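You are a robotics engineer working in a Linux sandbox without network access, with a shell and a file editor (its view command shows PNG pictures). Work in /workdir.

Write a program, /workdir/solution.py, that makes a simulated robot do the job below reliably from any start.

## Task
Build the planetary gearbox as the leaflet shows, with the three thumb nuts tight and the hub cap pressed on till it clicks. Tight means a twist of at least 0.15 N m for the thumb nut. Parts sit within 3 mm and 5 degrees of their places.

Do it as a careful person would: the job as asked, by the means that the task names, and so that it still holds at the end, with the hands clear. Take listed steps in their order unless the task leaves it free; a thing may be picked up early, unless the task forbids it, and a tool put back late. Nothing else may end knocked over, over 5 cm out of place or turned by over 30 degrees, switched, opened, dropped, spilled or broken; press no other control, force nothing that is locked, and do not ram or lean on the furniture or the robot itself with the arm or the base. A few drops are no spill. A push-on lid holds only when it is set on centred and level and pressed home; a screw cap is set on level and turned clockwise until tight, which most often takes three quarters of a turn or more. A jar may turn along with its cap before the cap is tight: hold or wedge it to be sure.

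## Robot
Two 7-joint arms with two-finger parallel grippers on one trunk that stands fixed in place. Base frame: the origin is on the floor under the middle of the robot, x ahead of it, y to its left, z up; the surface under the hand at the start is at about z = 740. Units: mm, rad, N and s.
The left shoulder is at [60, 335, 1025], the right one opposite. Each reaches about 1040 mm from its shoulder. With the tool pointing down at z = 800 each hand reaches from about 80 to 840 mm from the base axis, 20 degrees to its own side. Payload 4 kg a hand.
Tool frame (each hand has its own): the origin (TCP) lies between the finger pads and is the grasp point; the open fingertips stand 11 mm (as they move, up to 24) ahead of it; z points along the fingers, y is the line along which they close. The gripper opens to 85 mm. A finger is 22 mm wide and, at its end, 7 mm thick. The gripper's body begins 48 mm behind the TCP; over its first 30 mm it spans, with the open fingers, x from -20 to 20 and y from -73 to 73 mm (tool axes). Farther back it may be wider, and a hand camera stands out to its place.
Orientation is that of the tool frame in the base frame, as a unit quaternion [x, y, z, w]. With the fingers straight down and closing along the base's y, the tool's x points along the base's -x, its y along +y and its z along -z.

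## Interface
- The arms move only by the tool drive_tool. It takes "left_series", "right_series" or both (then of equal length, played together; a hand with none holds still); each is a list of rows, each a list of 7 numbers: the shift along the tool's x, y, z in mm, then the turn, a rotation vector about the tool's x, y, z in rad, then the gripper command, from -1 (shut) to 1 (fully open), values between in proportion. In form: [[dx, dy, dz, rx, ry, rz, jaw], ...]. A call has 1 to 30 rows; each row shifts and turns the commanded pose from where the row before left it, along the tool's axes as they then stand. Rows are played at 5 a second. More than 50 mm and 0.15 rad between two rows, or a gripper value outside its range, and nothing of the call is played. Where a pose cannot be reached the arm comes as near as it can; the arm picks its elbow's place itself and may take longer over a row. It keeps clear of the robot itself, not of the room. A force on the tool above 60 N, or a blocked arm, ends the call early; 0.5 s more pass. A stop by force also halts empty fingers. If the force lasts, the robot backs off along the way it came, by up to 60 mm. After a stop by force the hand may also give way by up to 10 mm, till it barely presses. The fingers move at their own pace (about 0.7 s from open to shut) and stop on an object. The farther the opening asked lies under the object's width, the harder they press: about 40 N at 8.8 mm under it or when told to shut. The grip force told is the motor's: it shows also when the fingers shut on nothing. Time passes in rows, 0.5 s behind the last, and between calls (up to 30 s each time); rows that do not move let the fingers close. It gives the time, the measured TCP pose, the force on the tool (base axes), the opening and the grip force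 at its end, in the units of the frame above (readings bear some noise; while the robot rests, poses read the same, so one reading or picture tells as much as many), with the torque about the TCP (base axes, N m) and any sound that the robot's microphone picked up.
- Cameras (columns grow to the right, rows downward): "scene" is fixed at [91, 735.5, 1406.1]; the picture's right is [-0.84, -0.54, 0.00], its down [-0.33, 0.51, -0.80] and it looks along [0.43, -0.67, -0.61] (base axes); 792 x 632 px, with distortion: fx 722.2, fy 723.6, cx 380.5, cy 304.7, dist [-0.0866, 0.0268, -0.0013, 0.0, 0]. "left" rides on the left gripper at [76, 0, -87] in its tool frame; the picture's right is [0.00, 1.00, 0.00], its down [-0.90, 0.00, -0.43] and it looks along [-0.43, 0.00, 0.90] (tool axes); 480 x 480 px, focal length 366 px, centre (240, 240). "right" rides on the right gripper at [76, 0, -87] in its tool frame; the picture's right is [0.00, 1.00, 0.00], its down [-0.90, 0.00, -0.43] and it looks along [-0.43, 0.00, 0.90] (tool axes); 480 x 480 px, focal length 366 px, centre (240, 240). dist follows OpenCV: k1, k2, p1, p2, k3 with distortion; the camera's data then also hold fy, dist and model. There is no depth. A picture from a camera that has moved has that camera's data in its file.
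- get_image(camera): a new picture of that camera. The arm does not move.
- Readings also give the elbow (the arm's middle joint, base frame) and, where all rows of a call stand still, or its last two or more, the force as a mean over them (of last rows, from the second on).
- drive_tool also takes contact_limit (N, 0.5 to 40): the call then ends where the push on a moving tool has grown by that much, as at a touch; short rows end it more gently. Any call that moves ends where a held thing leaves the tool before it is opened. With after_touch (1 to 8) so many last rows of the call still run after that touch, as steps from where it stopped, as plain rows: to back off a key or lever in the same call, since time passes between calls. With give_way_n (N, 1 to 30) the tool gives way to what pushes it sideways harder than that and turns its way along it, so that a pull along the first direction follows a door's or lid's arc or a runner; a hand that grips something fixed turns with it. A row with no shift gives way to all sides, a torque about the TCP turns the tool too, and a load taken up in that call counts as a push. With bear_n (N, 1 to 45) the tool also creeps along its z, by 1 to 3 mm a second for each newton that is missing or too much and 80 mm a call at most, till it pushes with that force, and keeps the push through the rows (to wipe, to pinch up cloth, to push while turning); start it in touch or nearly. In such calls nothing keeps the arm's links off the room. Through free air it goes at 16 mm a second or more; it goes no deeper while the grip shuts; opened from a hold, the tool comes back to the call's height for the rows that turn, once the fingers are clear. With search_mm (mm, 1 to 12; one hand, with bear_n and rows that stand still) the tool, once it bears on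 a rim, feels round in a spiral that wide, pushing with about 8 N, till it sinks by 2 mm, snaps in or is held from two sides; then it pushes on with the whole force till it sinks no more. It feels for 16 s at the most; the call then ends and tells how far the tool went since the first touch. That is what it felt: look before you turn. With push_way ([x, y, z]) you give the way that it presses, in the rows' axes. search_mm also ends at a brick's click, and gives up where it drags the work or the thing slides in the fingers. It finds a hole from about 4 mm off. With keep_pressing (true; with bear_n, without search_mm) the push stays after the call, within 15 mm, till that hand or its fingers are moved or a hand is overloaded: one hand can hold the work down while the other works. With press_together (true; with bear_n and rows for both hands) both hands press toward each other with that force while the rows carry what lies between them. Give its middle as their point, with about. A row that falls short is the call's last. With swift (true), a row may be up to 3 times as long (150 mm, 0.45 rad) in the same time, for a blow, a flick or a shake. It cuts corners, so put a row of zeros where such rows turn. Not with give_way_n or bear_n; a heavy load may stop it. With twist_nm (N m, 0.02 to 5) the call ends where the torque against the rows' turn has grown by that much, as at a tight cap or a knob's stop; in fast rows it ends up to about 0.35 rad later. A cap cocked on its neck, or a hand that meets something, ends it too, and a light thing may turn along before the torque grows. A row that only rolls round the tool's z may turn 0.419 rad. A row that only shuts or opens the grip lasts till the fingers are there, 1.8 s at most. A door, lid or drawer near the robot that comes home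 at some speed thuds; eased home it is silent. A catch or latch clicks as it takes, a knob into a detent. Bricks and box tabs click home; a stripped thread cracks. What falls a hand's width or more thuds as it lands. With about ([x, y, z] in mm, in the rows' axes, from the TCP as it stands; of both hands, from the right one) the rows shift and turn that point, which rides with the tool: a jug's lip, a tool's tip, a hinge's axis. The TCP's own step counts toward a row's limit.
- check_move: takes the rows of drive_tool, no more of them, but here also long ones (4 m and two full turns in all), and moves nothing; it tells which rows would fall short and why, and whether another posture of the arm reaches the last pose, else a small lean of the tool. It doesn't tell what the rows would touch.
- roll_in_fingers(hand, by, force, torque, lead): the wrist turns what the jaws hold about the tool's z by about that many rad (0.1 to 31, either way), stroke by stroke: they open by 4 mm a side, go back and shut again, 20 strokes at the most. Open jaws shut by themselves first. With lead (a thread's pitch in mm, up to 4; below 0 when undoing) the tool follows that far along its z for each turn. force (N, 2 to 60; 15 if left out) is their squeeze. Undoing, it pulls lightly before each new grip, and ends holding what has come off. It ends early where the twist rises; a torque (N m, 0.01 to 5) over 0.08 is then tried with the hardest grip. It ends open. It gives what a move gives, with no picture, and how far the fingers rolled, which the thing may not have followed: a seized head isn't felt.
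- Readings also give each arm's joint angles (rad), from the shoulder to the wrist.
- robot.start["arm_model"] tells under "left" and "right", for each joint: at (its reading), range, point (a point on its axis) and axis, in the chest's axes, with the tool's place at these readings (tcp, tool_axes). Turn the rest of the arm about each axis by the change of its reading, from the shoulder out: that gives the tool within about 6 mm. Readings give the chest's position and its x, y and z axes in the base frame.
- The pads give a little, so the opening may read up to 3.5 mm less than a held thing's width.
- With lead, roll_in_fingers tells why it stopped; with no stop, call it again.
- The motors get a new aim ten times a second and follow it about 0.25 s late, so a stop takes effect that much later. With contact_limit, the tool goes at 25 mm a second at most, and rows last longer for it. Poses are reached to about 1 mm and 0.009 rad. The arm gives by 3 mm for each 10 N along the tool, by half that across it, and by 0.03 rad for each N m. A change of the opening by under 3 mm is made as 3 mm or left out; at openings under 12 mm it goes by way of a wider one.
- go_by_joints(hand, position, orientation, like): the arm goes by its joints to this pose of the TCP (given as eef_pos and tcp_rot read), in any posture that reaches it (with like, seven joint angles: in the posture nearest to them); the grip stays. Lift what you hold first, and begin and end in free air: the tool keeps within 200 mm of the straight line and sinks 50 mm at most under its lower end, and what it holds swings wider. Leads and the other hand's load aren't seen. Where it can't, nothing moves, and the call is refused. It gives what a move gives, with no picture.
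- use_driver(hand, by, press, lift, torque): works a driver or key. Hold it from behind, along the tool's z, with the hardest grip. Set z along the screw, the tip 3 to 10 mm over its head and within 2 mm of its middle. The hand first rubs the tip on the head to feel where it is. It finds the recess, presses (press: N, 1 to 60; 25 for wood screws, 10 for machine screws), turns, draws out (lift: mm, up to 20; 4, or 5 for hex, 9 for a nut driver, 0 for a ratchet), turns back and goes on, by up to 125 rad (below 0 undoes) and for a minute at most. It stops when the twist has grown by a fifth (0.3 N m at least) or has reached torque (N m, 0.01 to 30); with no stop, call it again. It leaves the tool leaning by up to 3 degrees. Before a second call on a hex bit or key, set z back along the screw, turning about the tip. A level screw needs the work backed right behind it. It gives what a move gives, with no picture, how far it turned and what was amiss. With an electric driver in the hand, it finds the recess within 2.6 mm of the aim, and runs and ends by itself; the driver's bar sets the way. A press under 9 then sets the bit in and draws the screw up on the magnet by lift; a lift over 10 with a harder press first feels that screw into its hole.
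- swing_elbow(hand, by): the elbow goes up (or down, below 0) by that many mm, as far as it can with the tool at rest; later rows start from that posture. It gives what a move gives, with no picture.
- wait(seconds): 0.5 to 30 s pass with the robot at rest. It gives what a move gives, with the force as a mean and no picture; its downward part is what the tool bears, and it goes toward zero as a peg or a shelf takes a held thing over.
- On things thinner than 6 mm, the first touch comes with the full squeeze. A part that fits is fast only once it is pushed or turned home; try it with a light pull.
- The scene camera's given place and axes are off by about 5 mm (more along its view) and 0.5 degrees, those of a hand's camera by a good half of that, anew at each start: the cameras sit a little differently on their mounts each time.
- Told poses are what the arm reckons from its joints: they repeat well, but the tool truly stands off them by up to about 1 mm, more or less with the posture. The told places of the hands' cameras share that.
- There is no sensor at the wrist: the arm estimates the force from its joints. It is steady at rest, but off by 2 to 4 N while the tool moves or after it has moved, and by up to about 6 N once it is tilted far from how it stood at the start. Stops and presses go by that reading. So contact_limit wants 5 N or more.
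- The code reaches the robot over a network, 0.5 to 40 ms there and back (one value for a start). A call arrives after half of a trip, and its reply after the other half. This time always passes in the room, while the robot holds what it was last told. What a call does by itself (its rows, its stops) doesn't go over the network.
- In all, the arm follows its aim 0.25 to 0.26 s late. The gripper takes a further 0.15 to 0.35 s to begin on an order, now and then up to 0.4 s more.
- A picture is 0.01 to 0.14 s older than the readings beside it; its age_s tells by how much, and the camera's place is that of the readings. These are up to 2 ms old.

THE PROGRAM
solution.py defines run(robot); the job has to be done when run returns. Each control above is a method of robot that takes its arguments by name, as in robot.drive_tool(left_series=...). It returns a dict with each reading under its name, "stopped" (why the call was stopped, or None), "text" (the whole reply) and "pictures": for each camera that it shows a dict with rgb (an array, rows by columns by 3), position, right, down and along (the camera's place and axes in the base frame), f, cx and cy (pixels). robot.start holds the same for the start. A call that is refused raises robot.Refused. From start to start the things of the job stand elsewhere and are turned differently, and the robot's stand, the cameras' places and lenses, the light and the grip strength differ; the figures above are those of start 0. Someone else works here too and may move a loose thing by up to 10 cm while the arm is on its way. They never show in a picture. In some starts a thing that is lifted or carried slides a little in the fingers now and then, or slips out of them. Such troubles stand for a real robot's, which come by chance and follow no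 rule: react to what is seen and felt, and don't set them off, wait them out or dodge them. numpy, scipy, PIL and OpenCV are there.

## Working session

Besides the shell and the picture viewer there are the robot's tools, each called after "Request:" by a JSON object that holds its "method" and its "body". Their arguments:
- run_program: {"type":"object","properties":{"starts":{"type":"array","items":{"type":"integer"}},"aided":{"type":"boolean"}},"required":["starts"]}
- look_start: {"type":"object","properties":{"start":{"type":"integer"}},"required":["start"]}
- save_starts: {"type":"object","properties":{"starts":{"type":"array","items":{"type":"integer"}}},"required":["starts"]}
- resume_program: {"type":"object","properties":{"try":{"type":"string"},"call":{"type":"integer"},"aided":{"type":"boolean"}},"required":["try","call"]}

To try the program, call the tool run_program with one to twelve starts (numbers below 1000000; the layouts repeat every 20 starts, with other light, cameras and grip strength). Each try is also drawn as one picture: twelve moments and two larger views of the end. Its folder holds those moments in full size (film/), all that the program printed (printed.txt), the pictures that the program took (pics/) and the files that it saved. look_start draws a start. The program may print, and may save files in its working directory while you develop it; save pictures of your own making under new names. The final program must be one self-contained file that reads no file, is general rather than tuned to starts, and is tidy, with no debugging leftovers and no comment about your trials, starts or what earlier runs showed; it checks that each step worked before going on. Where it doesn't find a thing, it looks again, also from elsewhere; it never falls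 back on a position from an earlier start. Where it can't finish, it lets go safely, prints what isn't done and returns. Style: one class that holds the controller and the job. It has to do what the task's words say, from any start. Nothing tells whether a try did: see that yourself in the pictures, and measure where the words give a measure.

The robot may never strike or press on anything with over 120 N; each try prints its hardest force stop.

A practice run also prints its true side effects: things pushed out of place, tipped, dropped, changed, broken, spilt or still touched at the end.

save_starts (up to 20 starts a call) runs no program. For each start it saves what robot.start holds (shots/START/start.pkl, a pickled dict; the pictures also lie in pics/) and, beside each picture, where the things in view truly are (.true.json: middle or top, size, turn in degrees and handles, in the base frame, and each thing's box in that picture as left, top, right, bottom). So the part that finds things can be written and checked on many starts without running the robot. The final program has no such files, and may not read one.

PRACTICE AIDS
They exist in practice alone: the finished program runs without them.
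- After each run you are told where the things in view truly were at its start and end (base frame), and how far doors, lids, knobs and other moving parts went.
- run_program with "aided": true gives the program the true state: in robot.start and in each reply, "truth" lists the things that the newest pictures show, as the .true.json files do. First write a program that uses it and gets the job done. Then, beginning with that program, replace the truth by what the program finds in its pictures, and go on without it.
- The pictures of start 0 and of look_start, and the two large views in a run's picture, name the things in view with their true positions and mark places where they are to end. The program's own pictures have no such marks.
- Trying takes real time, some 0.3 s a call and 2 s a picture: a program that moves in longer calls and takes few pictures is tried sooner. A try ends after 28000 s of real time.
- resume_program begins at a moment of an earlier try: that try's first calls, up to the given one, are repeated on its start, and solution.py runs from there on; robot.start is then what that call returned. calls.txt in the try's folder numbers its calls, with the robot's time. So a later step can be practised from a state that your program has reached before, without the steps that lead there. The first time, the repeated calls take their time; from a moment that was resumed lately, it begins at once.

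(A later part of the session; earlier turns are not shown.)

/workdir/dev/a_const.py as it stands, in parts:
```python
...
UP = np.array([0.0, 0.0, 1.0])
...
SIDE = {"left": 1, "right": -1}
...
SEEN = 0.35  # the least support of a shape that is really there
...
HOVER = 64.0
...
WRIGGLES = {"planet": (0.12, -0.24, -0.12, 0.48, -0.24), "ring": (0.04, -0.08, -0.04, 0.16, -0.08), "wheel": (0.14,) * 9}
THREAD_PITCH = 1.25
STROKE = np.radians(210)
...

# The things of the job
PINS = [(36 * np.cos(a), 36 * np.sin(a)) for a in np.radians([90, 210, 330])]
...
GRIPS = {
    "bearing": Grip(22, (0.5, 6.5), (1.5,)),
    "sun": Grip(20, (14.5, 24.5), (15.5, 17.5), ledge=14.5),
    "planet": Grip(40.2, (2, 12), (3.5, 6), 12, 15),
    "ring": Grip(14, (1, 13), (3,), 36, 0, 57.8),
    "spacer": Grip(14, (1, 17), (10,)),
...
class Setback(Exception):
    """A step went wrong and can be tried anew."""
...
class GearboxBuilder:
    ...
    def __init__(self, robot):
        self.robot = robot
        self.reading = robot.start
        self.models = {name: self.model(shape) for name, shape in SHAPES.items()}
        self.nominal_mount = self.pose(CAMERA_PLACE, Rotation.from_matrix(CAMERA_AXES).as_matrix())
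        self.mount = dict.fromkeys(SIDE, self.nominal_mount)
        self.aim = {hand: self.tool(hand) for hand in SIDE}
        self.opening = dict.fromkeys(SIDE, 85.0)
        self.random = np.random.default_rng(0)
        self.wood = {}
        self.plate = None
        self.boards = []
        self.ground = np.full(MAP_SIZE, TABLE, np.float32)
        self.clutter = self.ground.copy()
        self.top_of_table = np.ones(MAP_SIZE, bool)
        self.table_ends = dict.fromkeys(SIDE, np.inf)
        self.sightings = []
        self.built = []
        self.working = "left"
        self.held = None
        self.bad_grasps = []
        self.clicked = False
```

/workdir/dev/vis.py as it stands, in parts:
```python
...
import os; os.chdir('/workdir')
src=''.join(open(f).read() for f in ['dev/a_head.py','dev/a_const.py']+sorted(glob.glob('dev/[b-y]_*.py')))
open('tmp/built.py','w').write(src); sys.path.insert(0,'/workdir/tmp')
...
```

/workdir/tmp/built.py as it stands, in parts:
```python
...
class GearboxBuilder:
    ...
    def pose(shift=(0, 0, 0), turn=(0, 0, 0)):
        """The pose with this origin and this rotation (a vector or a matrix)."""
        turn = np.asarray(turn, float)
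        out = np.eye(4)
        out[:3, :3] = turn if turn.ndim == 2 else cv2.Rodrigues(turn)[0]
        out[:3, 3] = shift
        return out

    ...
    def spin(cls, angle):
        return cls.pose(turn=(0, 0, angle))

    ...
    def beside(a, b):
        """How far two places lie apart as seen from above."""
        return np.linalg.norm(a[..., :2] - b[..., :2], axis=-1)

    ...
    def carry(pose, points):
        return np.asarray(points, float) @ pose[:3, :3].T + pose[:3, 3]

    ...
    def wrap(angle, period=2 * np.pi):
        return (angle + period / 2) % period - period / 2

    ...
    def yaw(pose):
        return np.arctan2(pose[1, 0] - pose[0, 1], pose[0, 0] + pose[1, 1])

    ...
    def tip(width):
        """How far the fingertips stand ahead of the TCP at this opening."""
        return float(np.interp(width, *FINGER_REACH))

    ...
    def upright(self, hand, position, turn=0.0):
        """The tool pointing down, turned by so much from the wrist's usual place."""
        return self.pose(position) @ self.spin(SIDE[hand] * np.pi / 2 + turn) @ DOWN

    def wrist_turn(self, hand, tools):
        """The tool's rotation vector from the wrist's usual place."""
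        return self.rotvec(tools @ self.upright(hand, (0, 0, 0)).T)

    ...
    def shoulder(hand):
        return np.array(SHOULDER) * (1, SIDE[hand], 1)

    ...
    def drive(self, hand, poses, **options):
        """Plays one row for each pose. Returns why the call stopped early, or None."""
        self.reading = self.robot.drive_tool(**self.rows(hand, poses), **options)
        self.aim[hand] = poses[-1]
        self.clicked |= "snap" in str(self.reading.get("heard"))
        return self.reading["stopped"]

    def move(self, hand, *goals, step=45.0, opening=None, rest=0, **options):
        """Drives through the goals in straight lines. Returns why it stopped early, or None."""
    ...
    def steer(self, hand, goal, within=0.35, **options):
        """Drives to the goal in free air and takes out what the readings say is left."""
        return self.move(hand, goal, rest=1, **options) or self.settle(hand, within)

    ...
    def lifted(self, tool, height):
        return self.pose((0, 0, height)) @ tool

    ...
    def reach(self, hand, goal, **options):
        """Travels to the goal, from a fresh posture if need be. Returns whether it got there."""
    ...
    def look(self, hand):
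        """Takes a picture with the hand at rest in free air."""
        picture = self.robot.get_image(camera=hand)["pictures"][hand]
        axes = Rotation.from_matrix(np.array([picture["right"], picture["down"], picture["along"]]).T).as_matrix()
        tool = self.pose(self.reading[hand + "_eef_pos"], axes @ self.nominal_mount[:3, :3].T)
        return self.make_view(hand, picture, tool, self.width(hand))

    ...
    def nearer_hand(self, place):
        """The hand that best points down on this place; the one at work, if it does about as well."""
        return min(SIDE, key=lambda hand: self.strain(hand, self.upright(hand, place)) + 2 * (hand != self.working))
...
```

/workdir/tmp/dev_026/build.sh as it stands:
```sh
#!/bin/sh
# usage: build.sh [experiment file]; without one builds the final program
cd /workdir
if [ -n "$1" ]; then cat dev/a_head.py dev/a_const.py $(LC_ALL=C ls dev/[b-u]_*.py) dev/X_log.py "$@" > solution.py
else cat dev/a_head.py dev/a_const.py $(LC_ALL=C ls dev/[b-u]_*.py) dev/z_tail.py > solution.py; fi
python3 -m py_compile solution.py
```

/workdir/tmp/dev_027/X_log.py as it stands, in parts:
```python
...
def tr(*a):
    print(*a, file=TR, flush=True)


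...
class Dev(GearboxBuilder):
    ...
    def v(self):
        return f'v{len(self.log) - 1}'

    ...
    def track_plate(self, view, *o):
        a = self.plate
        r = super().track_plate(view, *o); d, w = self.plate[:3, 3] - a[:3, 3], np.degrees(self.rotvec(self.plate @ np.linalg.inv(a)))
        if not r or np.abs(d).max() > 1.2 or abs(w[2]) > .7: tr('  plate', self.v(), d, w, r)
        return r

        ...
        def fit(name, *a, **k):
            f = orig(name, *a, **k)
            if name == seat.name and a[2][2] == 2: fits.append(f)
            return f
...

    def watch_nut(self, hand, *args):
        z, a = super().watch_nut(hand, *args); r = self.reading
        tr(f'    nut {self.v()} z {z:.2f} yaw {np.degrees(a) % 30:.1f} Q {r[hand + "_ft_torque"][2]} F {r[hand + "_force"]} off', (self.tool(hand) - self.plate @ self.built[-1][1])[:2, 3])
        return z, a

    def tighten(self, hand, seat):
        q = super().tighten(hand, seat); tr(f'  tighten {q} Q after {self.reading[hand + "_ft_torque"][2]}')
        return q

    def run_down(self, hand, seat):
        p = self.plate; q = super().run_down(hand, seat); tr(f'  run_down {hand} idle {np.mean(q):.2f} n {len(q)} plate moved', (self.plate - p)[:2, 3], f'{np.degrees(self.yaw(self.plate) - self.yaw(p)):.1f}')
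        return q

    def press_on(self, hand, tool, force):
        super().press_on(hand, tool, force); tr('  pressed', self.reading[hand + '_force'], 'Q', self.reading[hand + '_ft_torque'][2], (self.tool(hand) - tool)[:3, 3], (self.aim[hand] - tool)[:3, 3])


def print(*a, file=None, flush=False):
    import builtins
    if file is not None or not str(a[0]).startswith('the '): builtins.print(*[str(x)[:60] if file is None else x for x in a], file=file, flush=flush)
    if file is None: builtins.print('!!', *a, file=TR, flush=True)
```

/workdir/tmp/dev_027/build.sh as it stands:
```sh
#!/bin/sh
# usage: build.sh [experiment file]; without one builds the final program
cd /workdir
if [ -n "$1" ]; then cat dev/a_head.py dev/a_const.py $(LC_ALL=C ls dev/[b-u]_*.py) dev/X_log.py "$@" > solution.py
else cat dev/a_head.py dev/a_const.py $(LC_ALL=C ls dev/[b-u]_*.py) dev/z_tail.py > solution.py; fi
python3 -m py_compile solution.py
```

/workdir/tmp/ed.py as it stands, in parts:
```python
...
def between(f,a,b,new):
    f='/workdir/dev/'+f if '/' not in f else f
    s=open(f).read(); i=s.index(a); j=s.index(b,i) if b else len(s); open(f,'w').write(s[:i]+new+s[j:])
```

```bash
cd /workdir && cp -r dev tmp/dev_032 && cat > dev/i_fasten.py <<'EOF'

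    # ------------------------------------------------------------------ the nuts and the cap

    def stroke_start(self, hand, seat):
        """The wrist's turn from which it can make a whole clockwise stroke over this seat."""
        x, y, _ = self.carry(self.plate, (seat.x, seat.y, 0)) - self.shoulder(hand)
        return min(np.arctan2(y, x) + SIDE[hand] * 0.85 + STROKE / 2, 2.6)

    def insist(self, hand, poses):
        """Plays these poses, whether or not the work lets the tool follow them."""
        if self.drive(hand, poses):
            self.aim[hand] = self.tool(hand)
            raise Setback("the arm was stopped")

    def roll(self, hand, angle):
        """Turns the tool about its own axis, clockwise as seen from behind it."""
        count = int(abs(angle) / 0.41) + 1
        self.insist(hand, [self.aim[hand] @ self.spin(angle * (k + 1) / count) for k in range(count)])

    def stroke(self, hand, angle, opening=LIGHT_GRIP):
        """Shuts the fingers on the nut between them and turns it."""
        self.opening[hand] = opening
        self.insist(hand, [self.aim[hand], self.lifted(self.aim[hand], -0.1 - THREAD_PITCH * angle / (2 * np.pi))])
        self.roll(hand, angle)

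    def watch_nut(self, hand, seat, heights=(0,)):
        """Measures the nut on its pin, at about one of these heights over its seat. Returns its height and turn."""
        view, slack = self.look(hand), (0.2, 0.2, 1.5 if len(heights) > 1 else 0.2, 0.005, 0.005, 0.2)
        if not self.track_plate(view):
            raise Setback("the plate is not where it was")
        guesses = [self.plate @ self.pose((seat.x, seat.y, seat.z + z), (0, 0, turn))
                   for z in heights for turn in self.turns("nut")]
        best = self.best(self.fit("nut", guess, [view], slack, (3, 2, 1.5, 1, 1)) for guess in guesses)
        if best.support < SEEN:
            raise Setback("the nut is not seen on its pin")
        seen = np.linalg.inv(self.plate) @ best.pose
        self.built[-1] = "nut", self.pose((seat.x, seat.y, seen[2, 3]), (0, 0, self.yaw(seen)))
        return seen[2, 3], self.yaw(seen)

    def over_seat(self, hand, seat, z, width, turn):
        """The tool's pose on the seat's axis, with its fingertips at this height over the plate's underside."""
        return self.upright(hand, self.carry(self.plate, (seat.x, seat.y, z + self.tip(width))), turn)

    def turn_nut(self, hand, seat, z, angle, opening, offset=(0, 0, 0)):
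        """Takes the nut at this height by its sides, turns it, and goes back open. Returns the grip force."""
        grip = GRIPS["nut"]
        tool = self.over_seat(hand, seat, z + grip.levels[0], grip.width, self.stroke_start(hand, seat))
        if self.steer(hand, self.pose(offset) @ tool, 0.6, step=5, contact_limit=9):
            raise Setback("the fingers touch something beside the nut")
        self.stroke(hand, angle, opening)
        force = self.reading[hand + "_grasp_force"]
        self.move(hand, opening=ROUND_NUT, rest=1)
        self.roll(hand, -angle)
        return force

    def run_down(self, hand, seat):
        """Spins the nut down its thread with a light grip till that slips. Returns the nut's turn and twist there.

        A stroke is an odd number of half knurls long, so that the pictures tell whether the nut has followed.
        """
        pins, turns, offset, force = [], [], np.zeros(3), 0.0
        for _ in range(26):
            z, turn = self.watch_nut(hand, seat, (0, 2.5, 5, 7))
            turns.append(turn)
            pins.append(self.carry(self.plate, (seat.x, seat.y, 0)) * (1, 1, 0))
            turned = np.abs(self.wrap(np.array(turns[-3:]) - turn, KNURL_STEP))
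            if z < seat.z + 1 and len(turns) > 2 and turned.max() < KNURL_STEP / 8:
                return turn, SLIP_LEVER * force
            if len(pins) > 1:  # a stroke off the pin's axis drags the plate along
                offset = np.clip(offset - 0.4 * (pins[-1] - pins[-2]), -1.5, 1.5)
            knurls = max((z - seat.z - 0.1) / THREAD_PITCH * 2 * np.pi // KNURL_STEP, 1)
            force = self.turn_nut(hand, seat, z, min((knurls + 0.5) * KNURL_STEP, STROKE), LIGHT_GRIP, offset)
        raise Setback("the nut does not go down its thread")

    def twist(self, hand, seat):
        """How tight the nut is, by how far it has gone on since the light grip slipped on it."""
        turn, twist = self.snug
        gone_on = self.wrap(turn - self.watch_nut(hand, seat)[1] - KNURL_STEP / 3, KNURL_STEP) + KNURL_STEP / 3
        return twist + NUT_STIFFNESS * gone_on

    def press_on(self, hand, tool, force):
        """Sets the shut fingertips on what lies just under this pose, and presses with the force."""
        self.move(hand, self.lifted(self.aim[hand], max(tool[2, 3] + 6 - self.aim[hand][2, 3], 0)), step=8)
        self.move(hand, self.lifted(tool, 6), rest=1)
        self.move(hand, opening=0, rest=1)
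        self.steer(hand, self.lifted(tool, 2))
        for _ in range(9):
            if self.bear(hand, tool, force, 0) < 1.5:
                break
        if self.reading[hand + "_force"][2] < 0.6 * force:
            raise Setback("the fingers find nothing to press on")

    def bear(self, hand, tool, force, angle):
        """Keeps the fingertips upright on this pose with the force, and turns them by the angle.

        Returns how much deeper the arm aims for that.
        """
        here, aim, push = self.tool(hand), self.aim[hand], self.reading[hand + "_force"][2]
        astray, inward = (here - tool)[:3, 3] * (1, 1, 0), (self.shoulder(hand) - tool[:3, 3]) * (1, 1, 0)
        if np.linalg.norm(astray) > 6 or here[2, 3] < tool[2, 3] - 6:
            raise Setback("the fingers do not stay on the part")
        depth = min((0.2 if angle else 0.55) * (force - push), 8, ARM_GIVE - np.linalg.norm((here - aim)[:3, 3]))
        shift = depth * (0.19 * inward / np.linalg.norm(inward) - UP)
        shift -= astray * max(1 - 1.2 / (np.linalg.norm(astray) + 1e-9), 0)
        lean = 0.6 * np.cross(here[:3, 2], tool[:3, 2]) * (push > 10)
        axes = self.pose(turn=aim[:3, :3])
        self.insist(hand, [self.pose(aim[:3, 3] + shift * s, lean * s) @ axes @ self.spin(angle * s) for s in (0.5, 1, 1)])
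        return depth

    def ease_off(self, hand, tool):
        """Takes the push away and lifts the fingertips over this pose."""
        self.move(hand, self.upright(hand, tool[:3, 3] + 8 * UP, self.wrist_turn(hand, self.aim[hand])[2]), step=9, rest=1)

    def wring(self, hand, seat, turn):
        """Twists the nut under the pressed fingertips, which hold more twist than a weak grip does."""
        tool = self.over_seat(hand, seat, seat.z + self.models["nut"].height, 0, turn)
        self.press_on(hand, tool, NUT_PRESS)
        for _ in range(4):
            self.bear(hand, tool, NUT_PRESS, np.radians(15))
            if self.beside(self.tool(hand)[:3, 3], tool[:3, 3]) > 4.5:
                break
        self.ease_off(hand, tool)
        self.move(hand, opening=ROUND_NUT, rest=1)

    def screw_down(self, seat):
        """Runs the nut down, and tightens it with the hardest grip and, if that is too weak, under a push."""
        hand = self.nearer_hand(self.carry(self.plate, (seat.x, seat.y, HOVER + 30)))
        start = self.stroke_start(hand, seat)
        if not self.reach(hand, self.over_seat(hand, seat, HOVER + 8, ROUND_NUT, start), opening=ROUND_NUT):
            raise Setback("the nut is out of reach")
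        self.snug = self.snug or self.run_down(hand, seat)
        for back in (None, None, 1.57, 0, 0.8, 2.3):
            missing = WELL_TIGHT - self.twist(hand, seat)
            if missing < 0:
                return
            if back is None:
                self.turn_nut(hand, seat, seat.z, 1.5 * missing / NUT_STIFFNESS + 0.1, 0)
            else:
                self.wring(hand, seat, start - back)
        if self.twist(hand, seat) < TIGHT:
            raise Setback("the nut is not tight")

    def snap_cap(self, seat):
        hand = self.nearer_hand(self.carry(self.plate, (0, 0, seat.z + 50)))
        tool = self.over_seat(hand, seat, seat.z + self.models["cap"].height + 1, 0, 0)
        if not self.reach(hand, self.lifted(tool, 15), opening=0):
            raise Setback("the cap is out of reach")
        self.press_on(hand, tool, CAP_PRESS)
        self.ease_off(hand, tool)
        if not self.clicked:
            raise Setback("the cap has not clicked")
EOF
cat tmp/ed.py
PYTHONPATH=tmp python3 - <<'EOF'
import re
p='dev/a_const.py'; s=open(p).read()
old=s[s.index('THREAD_PITCH = 1.25'):s.index('# The things of the job')]
new='''
# Nuts and cap
THREAD_PITCH = 1.25
KNURL_STEP = np.radians(30)
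STROKE = 6.5 * KNURL_STEP
LIGHT_GRIP, ROUND_NUT = 22.5, 33.0  # openings: the light grip slips on a nut before the plate would turn
TIGHT, WELL_TIGHT = 0.15, 0.2  # N m
SLIP_LEVER = 0.005  # N m that the pads hold on a nut at the least, for each N of grip force
NUT_STIFFNESS = 0.55  # N m for each rad that a seated nut turns on
NUT_PRESS, CAP_PRESS = 45.0, 32.0  # N
ARM_GIVE = 34.0  # how far the aim may lie from the pressing tool before the arm counts as blocked

'''
s=s.replace(old,new).replace("        self.clicked = False\n","        self.snug = None\n        self.clicked = False\n")
open(p,'w').write(s)
p='dev/j_job.py'; s=open(p).read()
s=s.replace("                self.clicked = False\n","                self.snug, self.clicked = None, False\n")
open(p,'w').write(s)
p='dev/X_log.py'; s=open(p).read()
a=s.index('    def watch_nut'); b=s.index('    def press_on')
s=s[:a]+'''    def watch_nut(self, hand, *args):
        z, a = super().watch_nut(hand, *args)
        self.nuts = getattr(self, 'nuts', '') + f' {z:.1f}/{np.degrees(a) % 30:.1f}'
        return z, a

    def twist(self, hand, seat):
        q = super().twist(hand, seat); tr(f'  twist {q:.3f}', self.v(), self.nuts.split()[-1], 'plate', self.plate[:2, 3], f'{np.degrees(self.yaw(self.plate)):.1f}')
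        return q

    def turn_nut(self, hand, seat, z, angle, opening, *a):
        f = super().turn_nut(hand, seat, z, angle, opening, *a)
        if not opening: tr(f'  hard {f} by {np.degrees(angle):.0f}')
        return f

    def run_down(self, hand, seat):
        p = self.plate; self.nuts = ''
        try: q = super().run_down(hand, seat)
        finally: tr('   ', self.nuts)
        tr(f'  run_down {hand} force {q[1] / SLIP_LEVER:.1f} plate moved', (self.plate - p)[:2, 3], f'{np.degrees(self.yaw(self.plate) - self.yaw(p)):.1f}')
        return q

'''+s[b:]
open(p,'w').write(s)
EOF
cat dev/F.py dev/R.py dev/resume.sh dev/S.py dev/SF.py; for r in 026_start6 026_start9 028_start30 028_start38 028_start22; do echo $r; grep "^== \(13\|f13\|f14\|f15\|16\) " runs/$r/trace.txt; done; grep -h "pick v" runs/028_start*/trace.txt | awk '{print $NF}' | sort -n | tail -3
```

```text
def sub(f,a,b,n=1):
    f='/workdir/dev/'+f if '/' not in f else f
    s=open(f).read(); assert s.count(a)>=1,(f,a); open(f,'w').write(s.replace(a,b,n))
def between(f,a,b,new):
    f='/workdir/dev/'+f if '/' not in f else f
    s=open(f).read(); i=s.index(a); j=s.index(b,i) if b else len(s); open(f,'w').write(s[:i]+new+s[j:])


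def run(robot):
    g = Dev(robot)
    try:
        g.build()
    except Exception as e:
        tr('!! CRASH', traceback.format_exc()); print('CRASH', repr(e)[:200])
    finally:
        g.keep('end')
        g.save()


def run(robot):
    g = Dev(robot)
    try:
        g.restore(RUN, KEY)
        g.robot.start.update(left_eef_pos=[422, 183, 1076], right_eef_pos=[415, -197, 1072])
        first = len(g.built) - str(KEY).startswith('f')
        for number in range(first, min(first + COUNT, len(LEAFLET))):
            tr('step', number, g.do_step(number))
        g.withdraw()
    except Unfinished as e:
        print(e)
    except Exception as e:
        tr('!! CRASH', traceback.format_exc()); print('CRASH', repr(e)[:200])
    finally:
        g.keep('end')
        g.save()
#!/bin/sh
# resume.sh RUN KEY COUNT : builds the resume program, prints the call number
cd /workdir; printf "\nRUN, KEY, COUNT = '%s', %s, %s\n" "$1" "$2" "$3" > tmp/rp.py; sh dev/build.sh tmp/rp.py dev/R.py; grep "^== $(echo $2 | tr -d "'") call" runs/$1/trace.txt


class Stress(Dev):
    """drops parts over the gearbox on purpose"""
    def setup(self, first, seed, p=0.7, most=2):
        self.rng, self.first, self.p, self.most, self.drops = np.random.default_rng(seed), first, p, most, {}

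    def insert(self, hand, seat):
        k, rng = len(self.built), self.rng
        if k >= self.first and self.drops.get(k, 0) < self.most and rng.random() < self.p:
            self.drops[k] = self.drops.get(k, 0) + 1
            target, _ = self.placing(hand, seat, self.held.pose)
            end = self.over(target, max(HOVER, seat.entry + 10))
            start = self.lifted(self.aim[hand], max(self.rise(hand, self.aim[hand]), 0))
            way = (start - end)[:3, 3] * (1, 1, 0); way /= np.linalg.norm(way)
            back = rng.uniform(3, 75) if seat.name not in ('ring',) else rng.uniform(3, 110)
            at = self.pose(way * back + np.r_[rng.normal(0, 6, 2), 0]) @ end
            self.reach(hand, at)
            tr('  DROP', seat.name, (np.linalg.inv(self.plate) @ self.tool(hand) @ self.held.pose)[:3, 3])
            self.held.width += 0
            self.move(hand, self.pose(-way * 12) @ self.aim[hand], opening=self.held.width + 9, step=4, rest=1)
        return super().insert(hand, seat)

    def screw_down(self, seat):
        hand = self.nearer_hand(self.carry(self.plate, (seat.x, seat.y, HOVER + 30)))
        self.run_down(hand, seat)


def run(robot):
    g = Stress(robot)
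    import os, re
    seed = int(abs(robot.start['left_eef_pos'][0] * 10 + robot.start['right_eef_pos'][1] * 100))
    tr('cwd', os.getcwd(), seed)
    g.setup((0, 4, 8)[seed % 3], seed)
    try:
        g.build()
    except Exception as e:
        tr('!! CRASH', traceback.format_exc()); print('CRASH', repr(e)[:200])
    finally:
        g.keep('end')
        g.save()
026_start6
== 13 call 380 t457 real 443
== f13 call 406 t491 real 478
== f14 call 582 t707 real 789
== f15 call 726 t892 real 1035
== 16 call 837 t1038 real 1234
026_start9
== 13 call 371 t439 real 466
== f13 call 397 t472 real 501
== f14 call 537 t680 real 807
== f15 call 680 t905 real 1117
== 16 call 793 t1078 real 1363
028_start30
== 13 call 439 t580 real 483
== f13 call 540 t734 real 600
== f14 call 697 t954 real 850
== f15 call 985 t1352 real 1276
== f15 call 1089 t1505 real 1465
== f15 call 1129 t1541 real 1513
== 16 call 1173 t1582 real 1563
028_start38
== 13 call 420 t552 real 451
== f13 call 448 t589 real 486
== f13 call 623 t794 real 759
== f13 call 729 t891 real 890
== f14 call 867 t1027 real 1064
== f14 call 1033 t1226 real 1314
== f15 call 1143 t1356 real 1448
== 16 call 1278 t1525 real 1658
028_start22
== 13 call 419 t555 real 445
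== f13 call 449 t595 real 485
== f14 call 608 t801 real 747
== f15 call 747 t989 real 979
== 16 call 853 t1132 real 1165
40.2
40.4
40.4
```

```bash
cd /workdir && sed -i 's/^    def screw_down(self, seat):\n//' dev/S.py && PYTHONPATH=tmp python3 - <<'EOF'
from ed import *
between('S.py','    def screw_down',None,'''    def twist(self, hand, seat):
        return 1.0
''')
EOF
sh dev/build.sh dev/F.py && echo ok; cat tmp/f.sh
```

```text
ok
#!/bin/sh
# unusual lines of traces
for r in "$@"; do echo "#### $r"; grep -nE 'SLID|STUCK|ABSENT|!!|#[0-9]|short|SHIFT|None$|False|find_plate|survey|run_down|tighten|== end' runs/$r/trace.txt | cut -c1-230; done
```

Request:
{"method": "run_program", "body": {"starts": [9,6,25,27,31,34,35,0]}}

```text
start 9: the program ran to its end; ended at 1502 s after 1081 calls; force stops 0; side effects: none; picture: runs/033_start9/film.png
truly, at the start (base frame, mm): gearbox plate middle [574.0, 107.0, 766.0], turned 82.0 degrees; ball bearing middle [405.0, 440.0, 758.0], turned -90.0 degrees; ball bearing middle [405.0, 380.0, 758.0], turned -90.0 degrees; ball bearing middle [405.0, 320.0, 758.0], turned -90.0 degrees; ball bearing middle [405.0, 260.0, 758.0], turned -90.0 degrees; planet gear middle [459.0, 479.0, 756.0], turned 85.0 degrees; gear spacer middle [370.0, 384.0, 758.0], turned 147.0 degrees; planet gear middle [475.0, 350.0, 756.0], turned -79.0 degrees; gear spacer middle [550.0, 320.0, 758.0], turned -134.0 degrees; planet gear middle [433.0, 49.0, 747.0], turned -94.0 degrees; gear spacer middle [369.0, 351.0, 758.0], turned -163.0 degrees; sun gear middle [625.0, 385.0, 761.0], turned 77.0 degrees; ring gear middle [510.0, -84.0, 756.0], turned 72.0 degrees; spider plate middle [598.0, -257.0, 758.0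], turned -70.0 degrees; hand wheel middle [349.0, -347.0, 763.0], turned 84.0 degrees; thumb nut middle [366.0, -62.0, 756.0], turned -134.0 degrees
truly, at the end (base frame, mm): gearbox plate middle [574.0, 110.0, 766.0], turned 81.0 degrees; planet gear middle [538.0, 116.0, 757.0], turned 138.0 degrees; planet gear middle [596.0, 139.0, 757.0], turned -133.0 degrees; planet gear middle [587.0, 76.0, 757.0], turned -104.0 degrees; sun gear middle [573.0, 111.0, 762.0], turned 101.0 degrees; ring gear middle [573.0, 110.0, 757.0], turned -5.0 degrees; spider plate middle [577.0, 102.0, 779.0], turned -159.0 degrees; hand wheel middle [573.0, 111.0, 787.0], turned 158.0 degrees; thumb nut middle [597.0, 138.0, 790.0], turned -40.0 degrees; thumb nut middle [538.0, 116.0, 790.0], turned -14.0 degrees; thumb nut middle [587.0, 77.0, 790.0], turned -3.0 degrees; hub cap middle [573.0, 111.0, 815.0], turned -75.0 degrees; parts board middle [510.0, -180.0, 756.0], turned -90.0 degrees; parts board middle [510.0, 350.0, 750.0], turned -90.0 degrees; leaflet middle [810.0, 78.0, 873.0], turned -80.0 degrees
The gearbox is built.

start 6: the program ran to its end; ended at 1518 s after 1129 calls; force stops 0; side effects: none; picture: runs/033_start6/film.png
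truly, at the start (base frame, mm): gearbox plate middle [522.0, -5.0, 766.0], turned -80.0 degrees; ball bearing middle [333.0, 344.0, 758.0], turned -92.0 degrees; ball bearing middle [331.0, 284.0, 758.0], turned -92.0 degrees; ball bearing middle [329.0, 224.0, 758.0], turned -92.0 degrees; ball bearing middle [327.0, 164.0, 758.0], turned -92.0 degrees; planet gear middle [547.0, 375.0, 756.0], turned 11.0 degrees; gear spacer middle [580.0, 293.0, 758.0], turned 11.0 degrees; planet gear middle [392.0, 259.0, 756.0], turned -163.0 degrees; gear spacer middle [447.0, 224.0, 758.0], turned 117.0 degrees; planet gear middle [380.0, -47.0, 747.0], turned 45.0 degrees; gear spacer middle [477.0, 121.0, 758.0], turned -6.0 degrees; sun gear middle [441.0, 344.0, 761.0], turned 112.0 degrees; ring gear middle [530.0, -202.0, 756.0], turned 152.0 degrees; spider plate middle [549.0, -357.0, 758.0], turned -70.0 degrees; hand wheel middle [331.0, -449.0, 763.0], turned 140.0 degrees; thumb nut middle [350.0, -180.0, 756.0], turned -90.0 degrees
truly, at the end (base frame, mm): gearbox plate middle [521.0, -11.0, 766.0], turned -82.0 degrees; planet gear middle [557.0, -6.0, 757.0], turned -57.0 degrees; gear spacer middle [507.0, -44.0, 766.0], turned -13.0 degrees; planet gear middle [507.0, -44.0, 757.0], turned -177.0 degrees; gear spacer middle [499.0, 17.0, 766.0], turned 154.0 degrees; planet gear middle [499.0, 18.0, 757.0], turned 95.0 degrees; gear spacer middle [557.0, -6.0, 766.0], turned -88.0 degrees; sun gear middle [521.0, -11.0, 762.0], turned 145.0 degrees; ring gear middle [521.0, -11.0, 757.0], turned 101.0 degrees; spider plate middle [530.0, -10.0, 779.0], turned -82.0 degrees; hand wheel middle [521.0, -10.0, 787.0], turned 141.0 degrees; thumb nut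 middle [499.0, 18.0, 790.0], turned 12.0 degrees; thumb nut middle [557.0, -6.0, 790.0], turned -159.0 degrees; thumb nut middle [507.0, -44.0, 790.0], turned -24.0 degrees; hub cap middle [521.0, -10.0, 814.0], turned -110.0 degrees; parts board middle [434.0, 250.0, 750.0], turned -92.0 degrees
The gearbox is built.

start 25: the program ran to its end; ended at 1457 s after 1132 calls; force stops 0; side effects: none; picture: runs/033_start25/film.png
truly, at the start (base frame, mm): gearbox plate middle [561.0, -62.0, 766.0], turned 89.0 degrees; ball bearing middle [355.0, 290.0, 758.0], turned -90.0 degrees; ball bearing middle [355.0, 230.0, 758.0], turned -90.0 degrees; ball bearing middle [355.0, 170.0, 758.0], turned -90.0 degrees; ball bearing middle [355.0, 110.0, 758.0], turned -90.0 degrees; planet gear middle [446.0, 216.0, 756.0], turned 159.0 degrees; gear spacer middle [519.0, 265.0, 758.0], turned 77.0 degrees; planet gear middle [524.0, 71.0, 756.0], turned -168.0 degrees; gear spacer middle [495.0, 210.0, 758.0], turned -90.0 degrees; planet gear middle [395.0, -69.0, 747.0], turned 41.0 degrees; gear spacer middle [587.0, 68.0, 758.0], turned -156.0 degrees; sun gear middle [555.0, 317.0, 761.0], turned 95.0 degrees; ring gear middle [465.0, -234.0, 756.0], turned -6.0 degrees; spider plate middle [549.0, -407.0, 758.0], turned -70.0 degrees; hand wheel middle [343.0, -473.0, 763.0], turned 98.0 degrees; thumb nut middle [306.0, -196.0, 750.0], turned 171.0 degrees
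truly, at the end (base frame, mm): gearbox plate middle [562.0, -67.0, 766.0], turned 88.0 degrees; planet gear middle [581.0, -37.0, 757.0], turned 62.0 degrees; gear spacer middle [581.0, -37.0, 766.0], turned 13.0 degrees; planet gear middle [525.0, -66.0, 757.0], turned -87.0 degrees; gear spacer middle [579.0, -99.0, 766.0], turned -62.0 degrees; planet gear middle [579.0, -99.0, 757.0], turned 64.0 degrees; gear spacer middle [525.0, -66.0, 766.0], turned 109.0 degrees; sun gear middle [562.0, -67.0, 762.0], turned 97.0 degrees; ring gear middle [562.0, -68.0, 757.0], turned -15.0 degrees; spider plate middle [567.0, -60.0, 779.0], turned -32.0 degrees; hand wheel middle [562.0, -67.0, 787.0], turned 156.0 degrees; thumb nut middle [581.0, -37.0, 790.0], turned -27.0 degrees; thumb nut middle [526.0, -66.0, 790.0], turned -12.0 degrees; hub cap middle [562.0, -67.0, 814.0], turned -136.0 degrees; parts board middle [461.0, 200.0, 750.0], turned -90.0 degrees; parts board middle [460.0, -330.0, 756.0], turned -90.0 degrees
The gearbox is built.

start 27: the program ran to its end; ended at 559 s after 374 calls; force stops 0; side effects: none; picture: runs/033_start27/film.png
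truly, at the start (base frame, mm): gearbox plate middle [486.0, 84.0, 766.0], turned -92.0 degrees; ball bearing middle [305.0, 440.0, 758.0], turned -90.0 degrees; ball bearing middle [305.0, 380.0, 758.0], turned -90.0 degrees; ball bearing middle [305.0, 320.0, 758.0], turned -90.0 degrees; ball bearing middle [305.0, 260.0, 758.0], turned -90.0 degrees; planet gear middle [278.0, 515.0, 747.0], turned 60.0 degrees; gear spacer middle [466.0, 508.0, 749.0], turned -134.0 degrees; planet gear middle [463.0, 224.0, 756.0], turned -1.0 degrees; gear spacer middle [271.0, 342.0, 758.0], turned -148.0 degrees; planet gear middle [328.0, 168.0, 747.0], turned 136.0 degrees; gear spacer middle [479.0, 351.0, 758.0], turned 92.0 degrees; sun gear middle [549.0, 507.0, 752.0], turned 34.0 degrees; ring gear middle [463.0, -90.0, 756.0], turned 83.0 degrees; spider plate middle [502.0, -256.0, 758.0], turned -71.0 degrees; hand wheel middle [391.0, -220.0, 772.0], turned 22.0 degrees; thumb nut middle [326.0, -86.0, 756.0], turned -50.0 degrees
truly, at the end (base frame, mm): gearbox plate middle [486.0, 84.0, 766.0], turned -92.0 degrees; ball bearing middle [486.0, 84.0, 753.0], turned -58.0 degrees; ball bearing middle [522.0, 84.0, 753.0], turned -117.0 degrees; ball bearing middle [309.0, 282.0, 752.0], turned -100.0 degrees; ball bearing middle [305.0, 260.0, 758.0], turned -90.0 degrees; planet gear middle [278.0, 515.0, 747.0], turned 60.0 degrees; gear spacer middle [466.0, 508.0, 749.0], turned -134.0 degrees; planet gear middle [463.0, 224.0, 756.0], turned -1.0 degrees; gear spacer middle [271.0, 342.0, 758.0], turned -148.0 degrees; planet gear middle [328.0, 168.0, 747.0], turned 136.0 degrees; gear spacer middle [479.0, 351.0, 758.0], turned 93.0 degrees;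 sun gear middle [549.0, 507.0, 752.0], turned 34.0 degrees; ring gear middle [463.0, -90.0, 756.0], turned 83.0 degrees; spider plate middle [502.0, -256.0, 758.0], turned -71.0 degrees; hand wheel middle [391.0, -220.0, 772.0], turned 22.0 degrees; thumb nut middle [326.0, -86.0, 756.0], turned -50.0 degrees
no bearing was found
Not done: a bearing is not fitted; a bearing is not fitted;

start 31: the program ran to its end; ended at 1466 s after 1102 calls; force stops 0; side effects: none; picture: runs/033_start31/film.png
truly, at the start (base frame, mm): gearbox plate middle [593.0, -49.0, 766.0], turned -18.0 degrees; ball bearing middle [455.0, 290.0, 758.0], turned -90.0 degrees; ball bearing middle [455.0, 230.0, 758.0], turned -90.0 degrees; ball bearing middle [455.0, 170.0, 758.0], turned -90.0 degrees; ball bearing middle [455.0, 110.0, 758.0], turned -90.0 degrees; planet gear middle [515.0, 331.0, 756.0], turned -4.0 degrees; gear spacer middle [661.0, 287.0, 758.0], turned 84.0 degrees; planet gear middle [508.0, 192.0, 756.0], turned -14.0 degrees; gear spacer middle [712.0, 79.0, 749.0], turned -124.0 degrees; planet gear middle [525.0, 95.0, 756.0], turned 44.0 degrees; gear spacer middle [618.0, 162.0, 758.0], turned 163.0 degrees; sun gear middle [594.0, 345.0, 758.0], turned 147.0 degrees; ring gear middle [597.0, -271.0, 756.0], turned -92.0 degrees; spider plate middle [671.0, -412.0, 758.0], turned -76.0 degrees; hand wheel middle [500.0, -450.0, 772.0], turned 173.0 degrees; thumb nut middle [481.0, -190.0, 756.0], turned -41.0 degrees
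truly, at the end (base frame, mm): gearbox plate middle [593.0, -51.0, 766.0], turned -20.0 degrees; planet gear middle [606.0, -18.0, 757.0], turned -21.0 degrees; gear spacer middle [616.0, -79.0, 766.0], turned 124.0 degrees; planet gear middle [558.0, -57.0, 757.0], turned -50.0 degrees; gear spacer middle [558.0, -57.0, 766.0], turned 154.0 degrees; planet gear middle [616.0, -79.0, 757.0], turned 100.0 degrees; gear spacer middle [605.0, -18.0, 766.0], turned 144.0 degrees; sun gear middle [593.0, -51.0, 762.0], turned 145.0 degrees; ring gear middle [593.0, -51.0, 757.0], turned -15.0 degrees; spider plate middle [599.0, -58.0, 779.0], turned -140.0 degrees; hand wheel middle [594.0, -51.0, 787.0], turned -158.0 degrees; thumb nut middle [558.0, -57.0, 790.0], turned 4.0 degrees; thumb nut middle [606.0, -17.0, 790.0], turned -13.0 degrees; thumb nut middle [616.0, -79.0, 790.0], turned -32.0 degrees; hub cap middle [594.0, -51.0, 814.0], turned 175.0 degrees; parts board middle [560.0, 200.0, 750.0], turned -90.0 degrees
The gearbox is built.

start 34: the program ran to its end; ended at 1527 s after 1099 calls; force stops 0; side effects: none; picture: runs/033_start34/film.png
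truly, at the start (base frame, mm): gearbox plate middle [505.0, 85.0, 766.0], turned -90.0 degrees; ball bearing middle [355.0, 440.0, 758.0], turned -90.0 degrees; ball bearing middle [355.0, 380.0, 758.0], turned -90.0 degrees; ball bearing middle [355.0, 320.0, 758.0], turned -90.0 degrees; ball bearing middle [355.0, 260.0, 758.0], turned -90.0 degrees; planet gear middle [631.0, 451.0, 747.0], turned -59.0 degrees; gear spacer middle [570.0, 428.0, 758.0], turned -152.0 degrees; planet gear middle [444.0, 335.0, 756.0], turned 169.0 degrees; gear spacer middle [496.0, 336.0, 758.0], turned 68.0 degrees; planet gear middle [425.0, 202.0, 752.0], turned -122.0 degrees; gear spacer middle [495.0, 280.0, 758.0], turned -90.0 degrees; sun gear middle [613.0, 375.0, 759.0], turned 165.0 degrees; ring gear middle [514.0, -84.0, 756.0], turned -100.0 degrees; spider plate middle [548.0, -257.0, 758.0], turned -70.0 degrees; hand wheel middle [424.0, -342.0, 763.0], turned -109.0 degrees; thumb nut middle [294.0, -62.0, 747.0], turned -161.0 degrees
truly, at the end (base frame, mm): gearbox plate middle [505.0, 87.0, 766.0], turned -94.0 degrees; planet gear middle [485.0, 57.0, 757.0], turned -168.0 degrees; planet gear middle [541.0, 85.0, 757.0], turned -49.0 degrees; planet gear middle [489.0, 119.0, 757.0], turned -108.0 degrees; sun gear middle [505.0, 87.0, 762.0], turned 58.0 degrees; ring gear middle [505.0, 87.0, 757.0], turned -43.0 degrees; spider plate middle [514.0, 86.0, 779.0], turned -93.0 degrees; hand wheel middle [505.0, 87.0, 787.0], turned -117.0 degrees; thumb nut middle [541.0, 84.0, 790.0], turned 40.0 degrees; thumb nut middle [485.0, 57.0, 790.0], turned 171.0 degrees; thumb nut middle [489.0, 119.0, 790.0], turned 93.0 degrees; hub cap middle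 [505.0, 87.0, 814.0], turned -106.0 degrees; parts board middle [460.0, 350.0, 750.0], turned -90.0 degrees; parts board middle [460.0, -180.0, 756.0], turned -90.0 degrees; leaflet middle [774.0, 31.0, 873.0], turned -90.0 degrees
The gearbox is built.

start 35: the program ran to its end; ended at 1466 s after 1096 calls; force stops 0; side effects: none; picture: runs/033_start35/film.png
truly, at the start (base frame, mm): gearbox plate middle [564.0, -9.0, 766.0], turned -94.0 degrees; ball bearing middle [405.0, 340.0, 758.0], turned -90.0 degrees; ball bearing middle [405.0, 280.0, 758.0], turned -90.0 degrees; ball bearing middle [405.0, 220.0, 758.0], turned -90.0 degrees; ball bearing middle [405.0, 160.0, 758.0], turned -90.0 degrees; planet gear middle [593.0, 305.0, 756.0], turned -123.0 degrees; gear spacer middle [659.0, 393.0, 749.0], turned -1.0 degrees; planet gear middle [580.0, 126.0, 756.0], turned -99.0 degrees; gear spacer middle [543.0, 230.0, 758.0], turned -115.0 degrees; planet gear middle [450.0, 131.0, 756.0], turned -176.0 degrees; gear spacer middle [372.0, 198.0, 758.0], turned 116.0 degrees; sun gear middle [603.0, 384.0, 761.0], turned -124.0 degrees; ring gear middle [528.0, -191.0, 756.0], turned -109.0 degrees; spider plate middle [598.0, -357.0, 758.0], turned -70.0 degrees; hand wheel middle [335.0, -414.0, 763.0], turned -74.0 degrees; thumb nut middle [355.0, -151.0, 750.0], turned 71.0 degrees
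truly, at the end (base frame, mm): gearbox plate middle [562.0, -12.0, 766.0], turned -95.0 degrees; planet gear middle [547.0, 21.0, 757.0], turned -109.0 degrees; gear spacer middle [542.0, -41.0, 766.0], turned -8.0 degrees; planet gear middle [598.0, -15.0, 757.0], turned -20.0 degrees; gear spacer middle [598.0, -15.0, 766.0], turned -35.0 degrees; planet gear middle [542.0, -41.0, 757.0], turned 129.0 degrees; gear spacer middle [547.0, 21.0, 766.0], turned -167.0 degrees; sun gear middle [563.0, -12.0, 762.0], turned -126.0 degrees; ring gear middle [562.0, -12.0, 757.0], turned -175.0 degrees; spider plate middle [571.0, -12.0, 779.0], turned -96.0 degrees; hand wheel middle [563.0, -11.0, 787.0], turned -68.0 degrees; thumb nut middle [541.0, -41.0, 790.0], turned -145.0 degrees; thumb nut middle [598.0, -15.0, 790.0], turned -12.0 degrees; thumb nut middle [547.0, 21.0, 790.0], turned -6.0 degrees; hub cap middle [563.0, -11.0, 815.0], turned -175.0 degrees; parts board middle [509.0, 250.0, 750.0], turned -90.0 degrees
The gearbox is built.

start 0: the program ran to its end; ended at 1503 s after 1107 calls; force stops 0; side effects: none; picture: runs/033_start0/film.png
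truly, at the start (base frame, mm): gearbox plate middle [608.0, 38.0, 766.0], turned 82.0 degrees; ball bearing middle [405.0, 390.0, 758.0], turned -90.0 degrees; ball bearing middle [405.0, 330.0, 758.0], turned -90.0 degrees; ball bearing middle [405.0, 270.0, 758.0], turned -90.0 degrees; ball bearing middle [405.0, 210.0, 758.0], turned -90.0 degrees; planet gear middle [621.0, 431.0, 756.0], turned -62.0 degrees; gear spacer middle [536.0, 459.0, 749.0], turned 119.0 degrees; planet gear middle [452.0, 282.0, 756.0], turned 9.0 degrees; gear spacer middle [527.0, 201.0, 758.0], turned -127.0 degrees; planet gear middle [475.0, 220.0, 756.0], turned -68.0 degrees; gear spacer middle [560.0, 261.0, 758.0], turned -104.0 degrees; sun gear middle [451.0, 378.0, 761.0], turned -84.0 degrees; ring gear middle [577.0, -175.0, 756.0], turned -92.0 degrees; spider plate middle [599.0, -307.0, 758.0], turned -70.0 degrees; hand wheel middle [335.0, -321.0, 763.0], turned -144.0 degrees; thumb nut middle [400.0, -88.0, 751.0], turned -65.0 degrees
truly, at the end (base frame, mm): gearbox plate middle [608.0, 39.0, 766.0], turned 80.0 degrees; planet gear middle [620.0, 5.0, 757.0], turned -64.0 degrees; gear spacer middle [631.0, 66.0, 766.0], turned 79.0 degrees; planet gear middle [631.0, 67.0, 757.0], turned -5.0 degrees; planet gear middle [572.0, 45.0, 757.0], turned -33.0 degrees; gear spacer middle [572.0, 45.0, 766.0], turned -26.0 degrees; sun gear middle [608.0, 40.0, 762.0], turned -121.0 degrees; ring gear middle [607.0, 39.0, 757.0], turned -43.0 degrees; spider plate middle [613.0, 46.0, 779.0], turned -40.0 degrees; hand wheel middle [608.0, 40.0, 787.0], turned -123.0 degrees; thumb nut middle [631.0, 67.0, 790.0], turned 76.0 degrees; thumb nut middle [572.0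, 45.0, 790.0], turned -142.0 degrees; thumb nut middle [620.0, 5.0, 790.0], turned -10.0 degrees; hub cap middle [608.0, 40.0, 814.0], turned -56.0 degrees; parts board middle [510.0, -230.0, 756.0], turned -90.0 degrees; parts board middle [510.0, 301.0, 750.0], turned -90.0 degrees
The gearbox is built.
```

```bash
cd /workdir; for s in 9 6 25 31 34 35 0; do echo "## $s"; grep -E "run_down|twist|hard|!!|#[0-9]" runs/033_start$s/trace.txt | awk '/run_down/{printf "\n %s %s |", $2,$4; next} /twist/{printf " %s", $2; next} /hard/{printf " (h%s)", $2; next} {printf "\n%s", substr($0,1,150)}'; echo; done
```

```text
## 9

    #346 t435 drive_tool {} pos[368.  350.2 807.6] F[-1.5 -0.1  0.6] w2.9 stop=stopped in row 3 (left hand): the held thing left the tool; the command
!! the spacer is not in the fingers
 right 4.0 | 0.015 (h21.2) 0.062 (h20.9) 0.141 0.254
 right 3.5 | 0.013 (h20.8) 0.068 (h20.6) 0.035 0.026 -0.024 -0.028 -0.028
!! the nut is not tight -0.025 (h20.4) -0.022 (h20.5) -0.021 -0.025 -0.022 -0.024 -0.024
!! the nut is not tight 0.256
 left 4.0 | 0.022 (h20.6) 0.101 (h20.6) 0.107 0.208
    #1060 HEARD snap
!! The gearbox is built.
## 6

 right 17.3 | 0.088 (h22.6) 0.109 (h22.0) 0.103 0.187 0.192 0.187 0.187
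 right 17.3 | 0.081 (h22.5) 0.109 (h22.4) 0.105 0.190 0.208
 right 17.7 | 0.081 (h22.3) 0.108 (h22.7) 0.110 0.197 0.191 0.213
    #1121 HEARD snap
!! The gearbox is built.
## 25

 right 15.6 | 0.077 (h28.5) 0.126 (h28.6) 0.127 0.165 0.173 0.172 0.176
 right 16.2 | 0.073 (h28.7) 0.110 (h29.0) 0.117 0.160 0.164 0.165 0.159
 right 16.2 | 0.079 (h27.7) 0.121 (h28.8) 0.147 0.168 0.177 0.162 0.173
    #1123 HEARD snap
!! The gearbox is built.
## 31

    #431 t577 drive_tool {} pos[ 652.4 -293.   828.5] F[-1.  -0.3  0.2] w51.1 stop=stopped in row 7 (right hand): the held thing left the tool; the co
!! the spider is not in the fingers
 right 17.6 | 0.085 (h32.3) 0.148 (h31.4) 0.155 0.178 0.179 0.182 0.183
 right 17.0 | 0.086 (h31.6) 0.161 (h31.1) 0.164 0.163 0.165 0.152 0.160
 right 17.8 | 0.103 (h31.8) 0.204
    #1093 HEARD snap
!! The gearbox is built.
## 34

 left 17.6 | 0.084 (h36.8) 0.175 (h36.8) 0.166 0.171 0.178 0.173 0.169
 right 18.6 | 0.106 (h37.3) 0.206
 left 18.5 | 0.101 (h36.8) 0.180 (h36.7) 0.181 0.186 0.182 0.179 0.185
    #1089 HEARD snap
!! The gearbox is built.
## 35

 right 17.2 | 0.086 (h35.9) 0.173 (h35.7) 0.182 0.165 0.181 0.176 0.184
 right 17.9 | 0.089 (h35.2) 0.180 (h35.9) 0.183 0.188 0.185 0.182 0.187
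 right 17.4 | 0.105 (h36.3) 0.173 (h35.6) 0.174 0.170 0.162 0.168 0.166
    #1077 HEARD snap
!! The gearbox is built.
## 0

    #88 t119 drive_tool {} pos[561.   68.5 827.2] F[ 2.   0.5 -0.1] w10.1 stop=stopped in row 14 (left hand): the held thing left the tool; the comman
!! the bearing is not in the fingers
 right 18.2 | 0.093 (h39.8) 0.172 (h39.8) 0.166 0.207
 right 17.3 | 0.082 (h39.8) 0.190 (h39.7) 0.195 0.204
 left 18.8 | 0.096 (h39.3) 0.162 (h40.1) 0.153 0.200 0.196 0.191 0.201
    #1097 HEARD snap
!! The gearbox is built.
```

```bash
cd /workdir && cut -c1-200 runs/033_start27/trace.txt | tail -75
```

```text
  inspect v29 [303. 441. 756.] [304.66 439.83 754.73] tilt 0 s0.81
  plan left seats cost 8.7/8.6 open 35 turn [ 0.  0. -3.] in tool [-0.   -0.   25.62] 
  pick v30 True w 22.0 grip 27.6
  held v31 shift [-0.23 -0.07 -0.15] turn [ 0.  -0.2  1.1] s0.87 
  lower gap 0.1 [ 0.39 -0.  ] [ 0.18 -0.36] turn [-1. -0. 29.]
  held v32 shift [ 0.06  0.01 -0.1 ] turn [ 0.  -0.1  0.7] s0.83 
  review v33 SEATED [0.16 0.2  0.86] tilt 0.5 s0.79 []
== 1 call 100 t135 real 111
bearing
  inspect v37 [303. 380. 756.] [304.79 379.77 754.9 ] tilt 0 s0.83
  plan left SHIFT cost 10.4/2.6 open 35 turn [  9.  11. 103.] in tool [ 9.73 -0.   25.55] to [330.  40. 740.] r[  -0.   -0. -120.] turn [ 12.  -2. -15.] 3s
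  pick v38 True w 22.0 grip 27.8
  review v39 ABSENT [ 0.03 -0.01 30.85] tilt 0.3 s0.16 []
  fallen v40 None 2s
  inspect v42 [330.  40. 744.] [330.54  40.76 740.17] tilt 0 s0.84
  plan left seats cost 1.0/0.7 open 35 turn [ 0. -0. -3.] in tool [-0.   -0.   25.62] 
  pick v43 True w 22.0 grip 27.8
  held v44 shift [ 0.07 -0.09 -0.01] turn [ 0.  -0.1  1.6] s0.79 
  lower gap 0.8 [0.17 0.3 ] [ 0.06 -0.19] turn [-0.  0. 88.]
  held v45 shift [-0.01 -0.01  0.  ] turn [-0.   0.1  0.9] s0.78 
  review v46 SEATED [0.03 0.42 1.8 ] tilt 0.9 s0.74 []
== 2 call 145 t196 real 159
bearing
  inspect v50 [267. 344. 756.] None
  inspect v52 [481. 353. 756.] None
  inspect v54 [466. 508. 756.] None
  inspect v56 [ 303. -260.  756.] None
  survey left v60 40
  inspect v62 [480. 353. 756.] None
  inspect v64 [267. 344. 756.] None
  inspect v66 [466. 508. 756.] None
  inspect v68 [305. 381. 756.] None
  inspect v70 [305. 320. 756.] None
  survey right v74 42
  inspect v76 [ 304. -260.  756.] None
  inspect v77 [ 374. -282.  756.] None
  inspect v79 [ 236. -315.  756.] None
  inspect v80 [304. 264. 756.] None
  inspect v82 [647. 406. 756.] None
  inspect v84 [305. 440. 756.] None
  inspect v85 [672. -20. 756.] None
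  inspect v86 [635. 397. 756.] None
  inspect v88 [643. -11. 756.] None
  inspect v89 [489. -43. 756.] None
  inspect v90 [515. -96. 756.] None
  survey left v94 38
  inspect v96 [269. 344. 756.] None
  inspect v98 [482. 353. 756.] None
  inspect v100 [466. 508. 756.] None
  inspect v102 [305. 380. 756.] None
  inspect v104 [305. 320. 756.] None
  inspect v106 [305. 440. 756.] None
  survey right v110 35
  inspect v112 [ 303. -260.  756.] None
  inspect v114 [ 234. -315.  756.] None
  inspect v115 [305. 264. 756.] None
  inspect v116 [ 483. -297.  756.] None
  survey left v120 37
  inspect v122 [478. 353. 756.] None
  inspect v124 [466. 508. 756.] None
  inspect v126 [265. 349. 756.] None
  inspect v128 [305. 381. 756.] None
  inspect v130 [305. 440. 756.] None
  inspect v132 [306. 320. 756.] None
  inspect v134 [658. -22. 756.] None
  inspect v135 [670. 407. 756.] None
  survey right v139 41
  inspect v141 [ 304. -260.  756.] None
  inspect v143 [ 237. -314.  756.] None
  inspect v144 [488. -44. 756.] None
  inspect v146 [677. -26. 756.] None
  inspect v147 [318. 280. 756.] None
!! no bearing was found
!! Not done: a bearing is not fitted; a bearing is not fitted; a sun is not fitted; a planet is not fitted; a planet is not fitted; a planet is not fitted; a ring is not fitted; a spacer is not fitted
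== end call 374 t559 real 589
```

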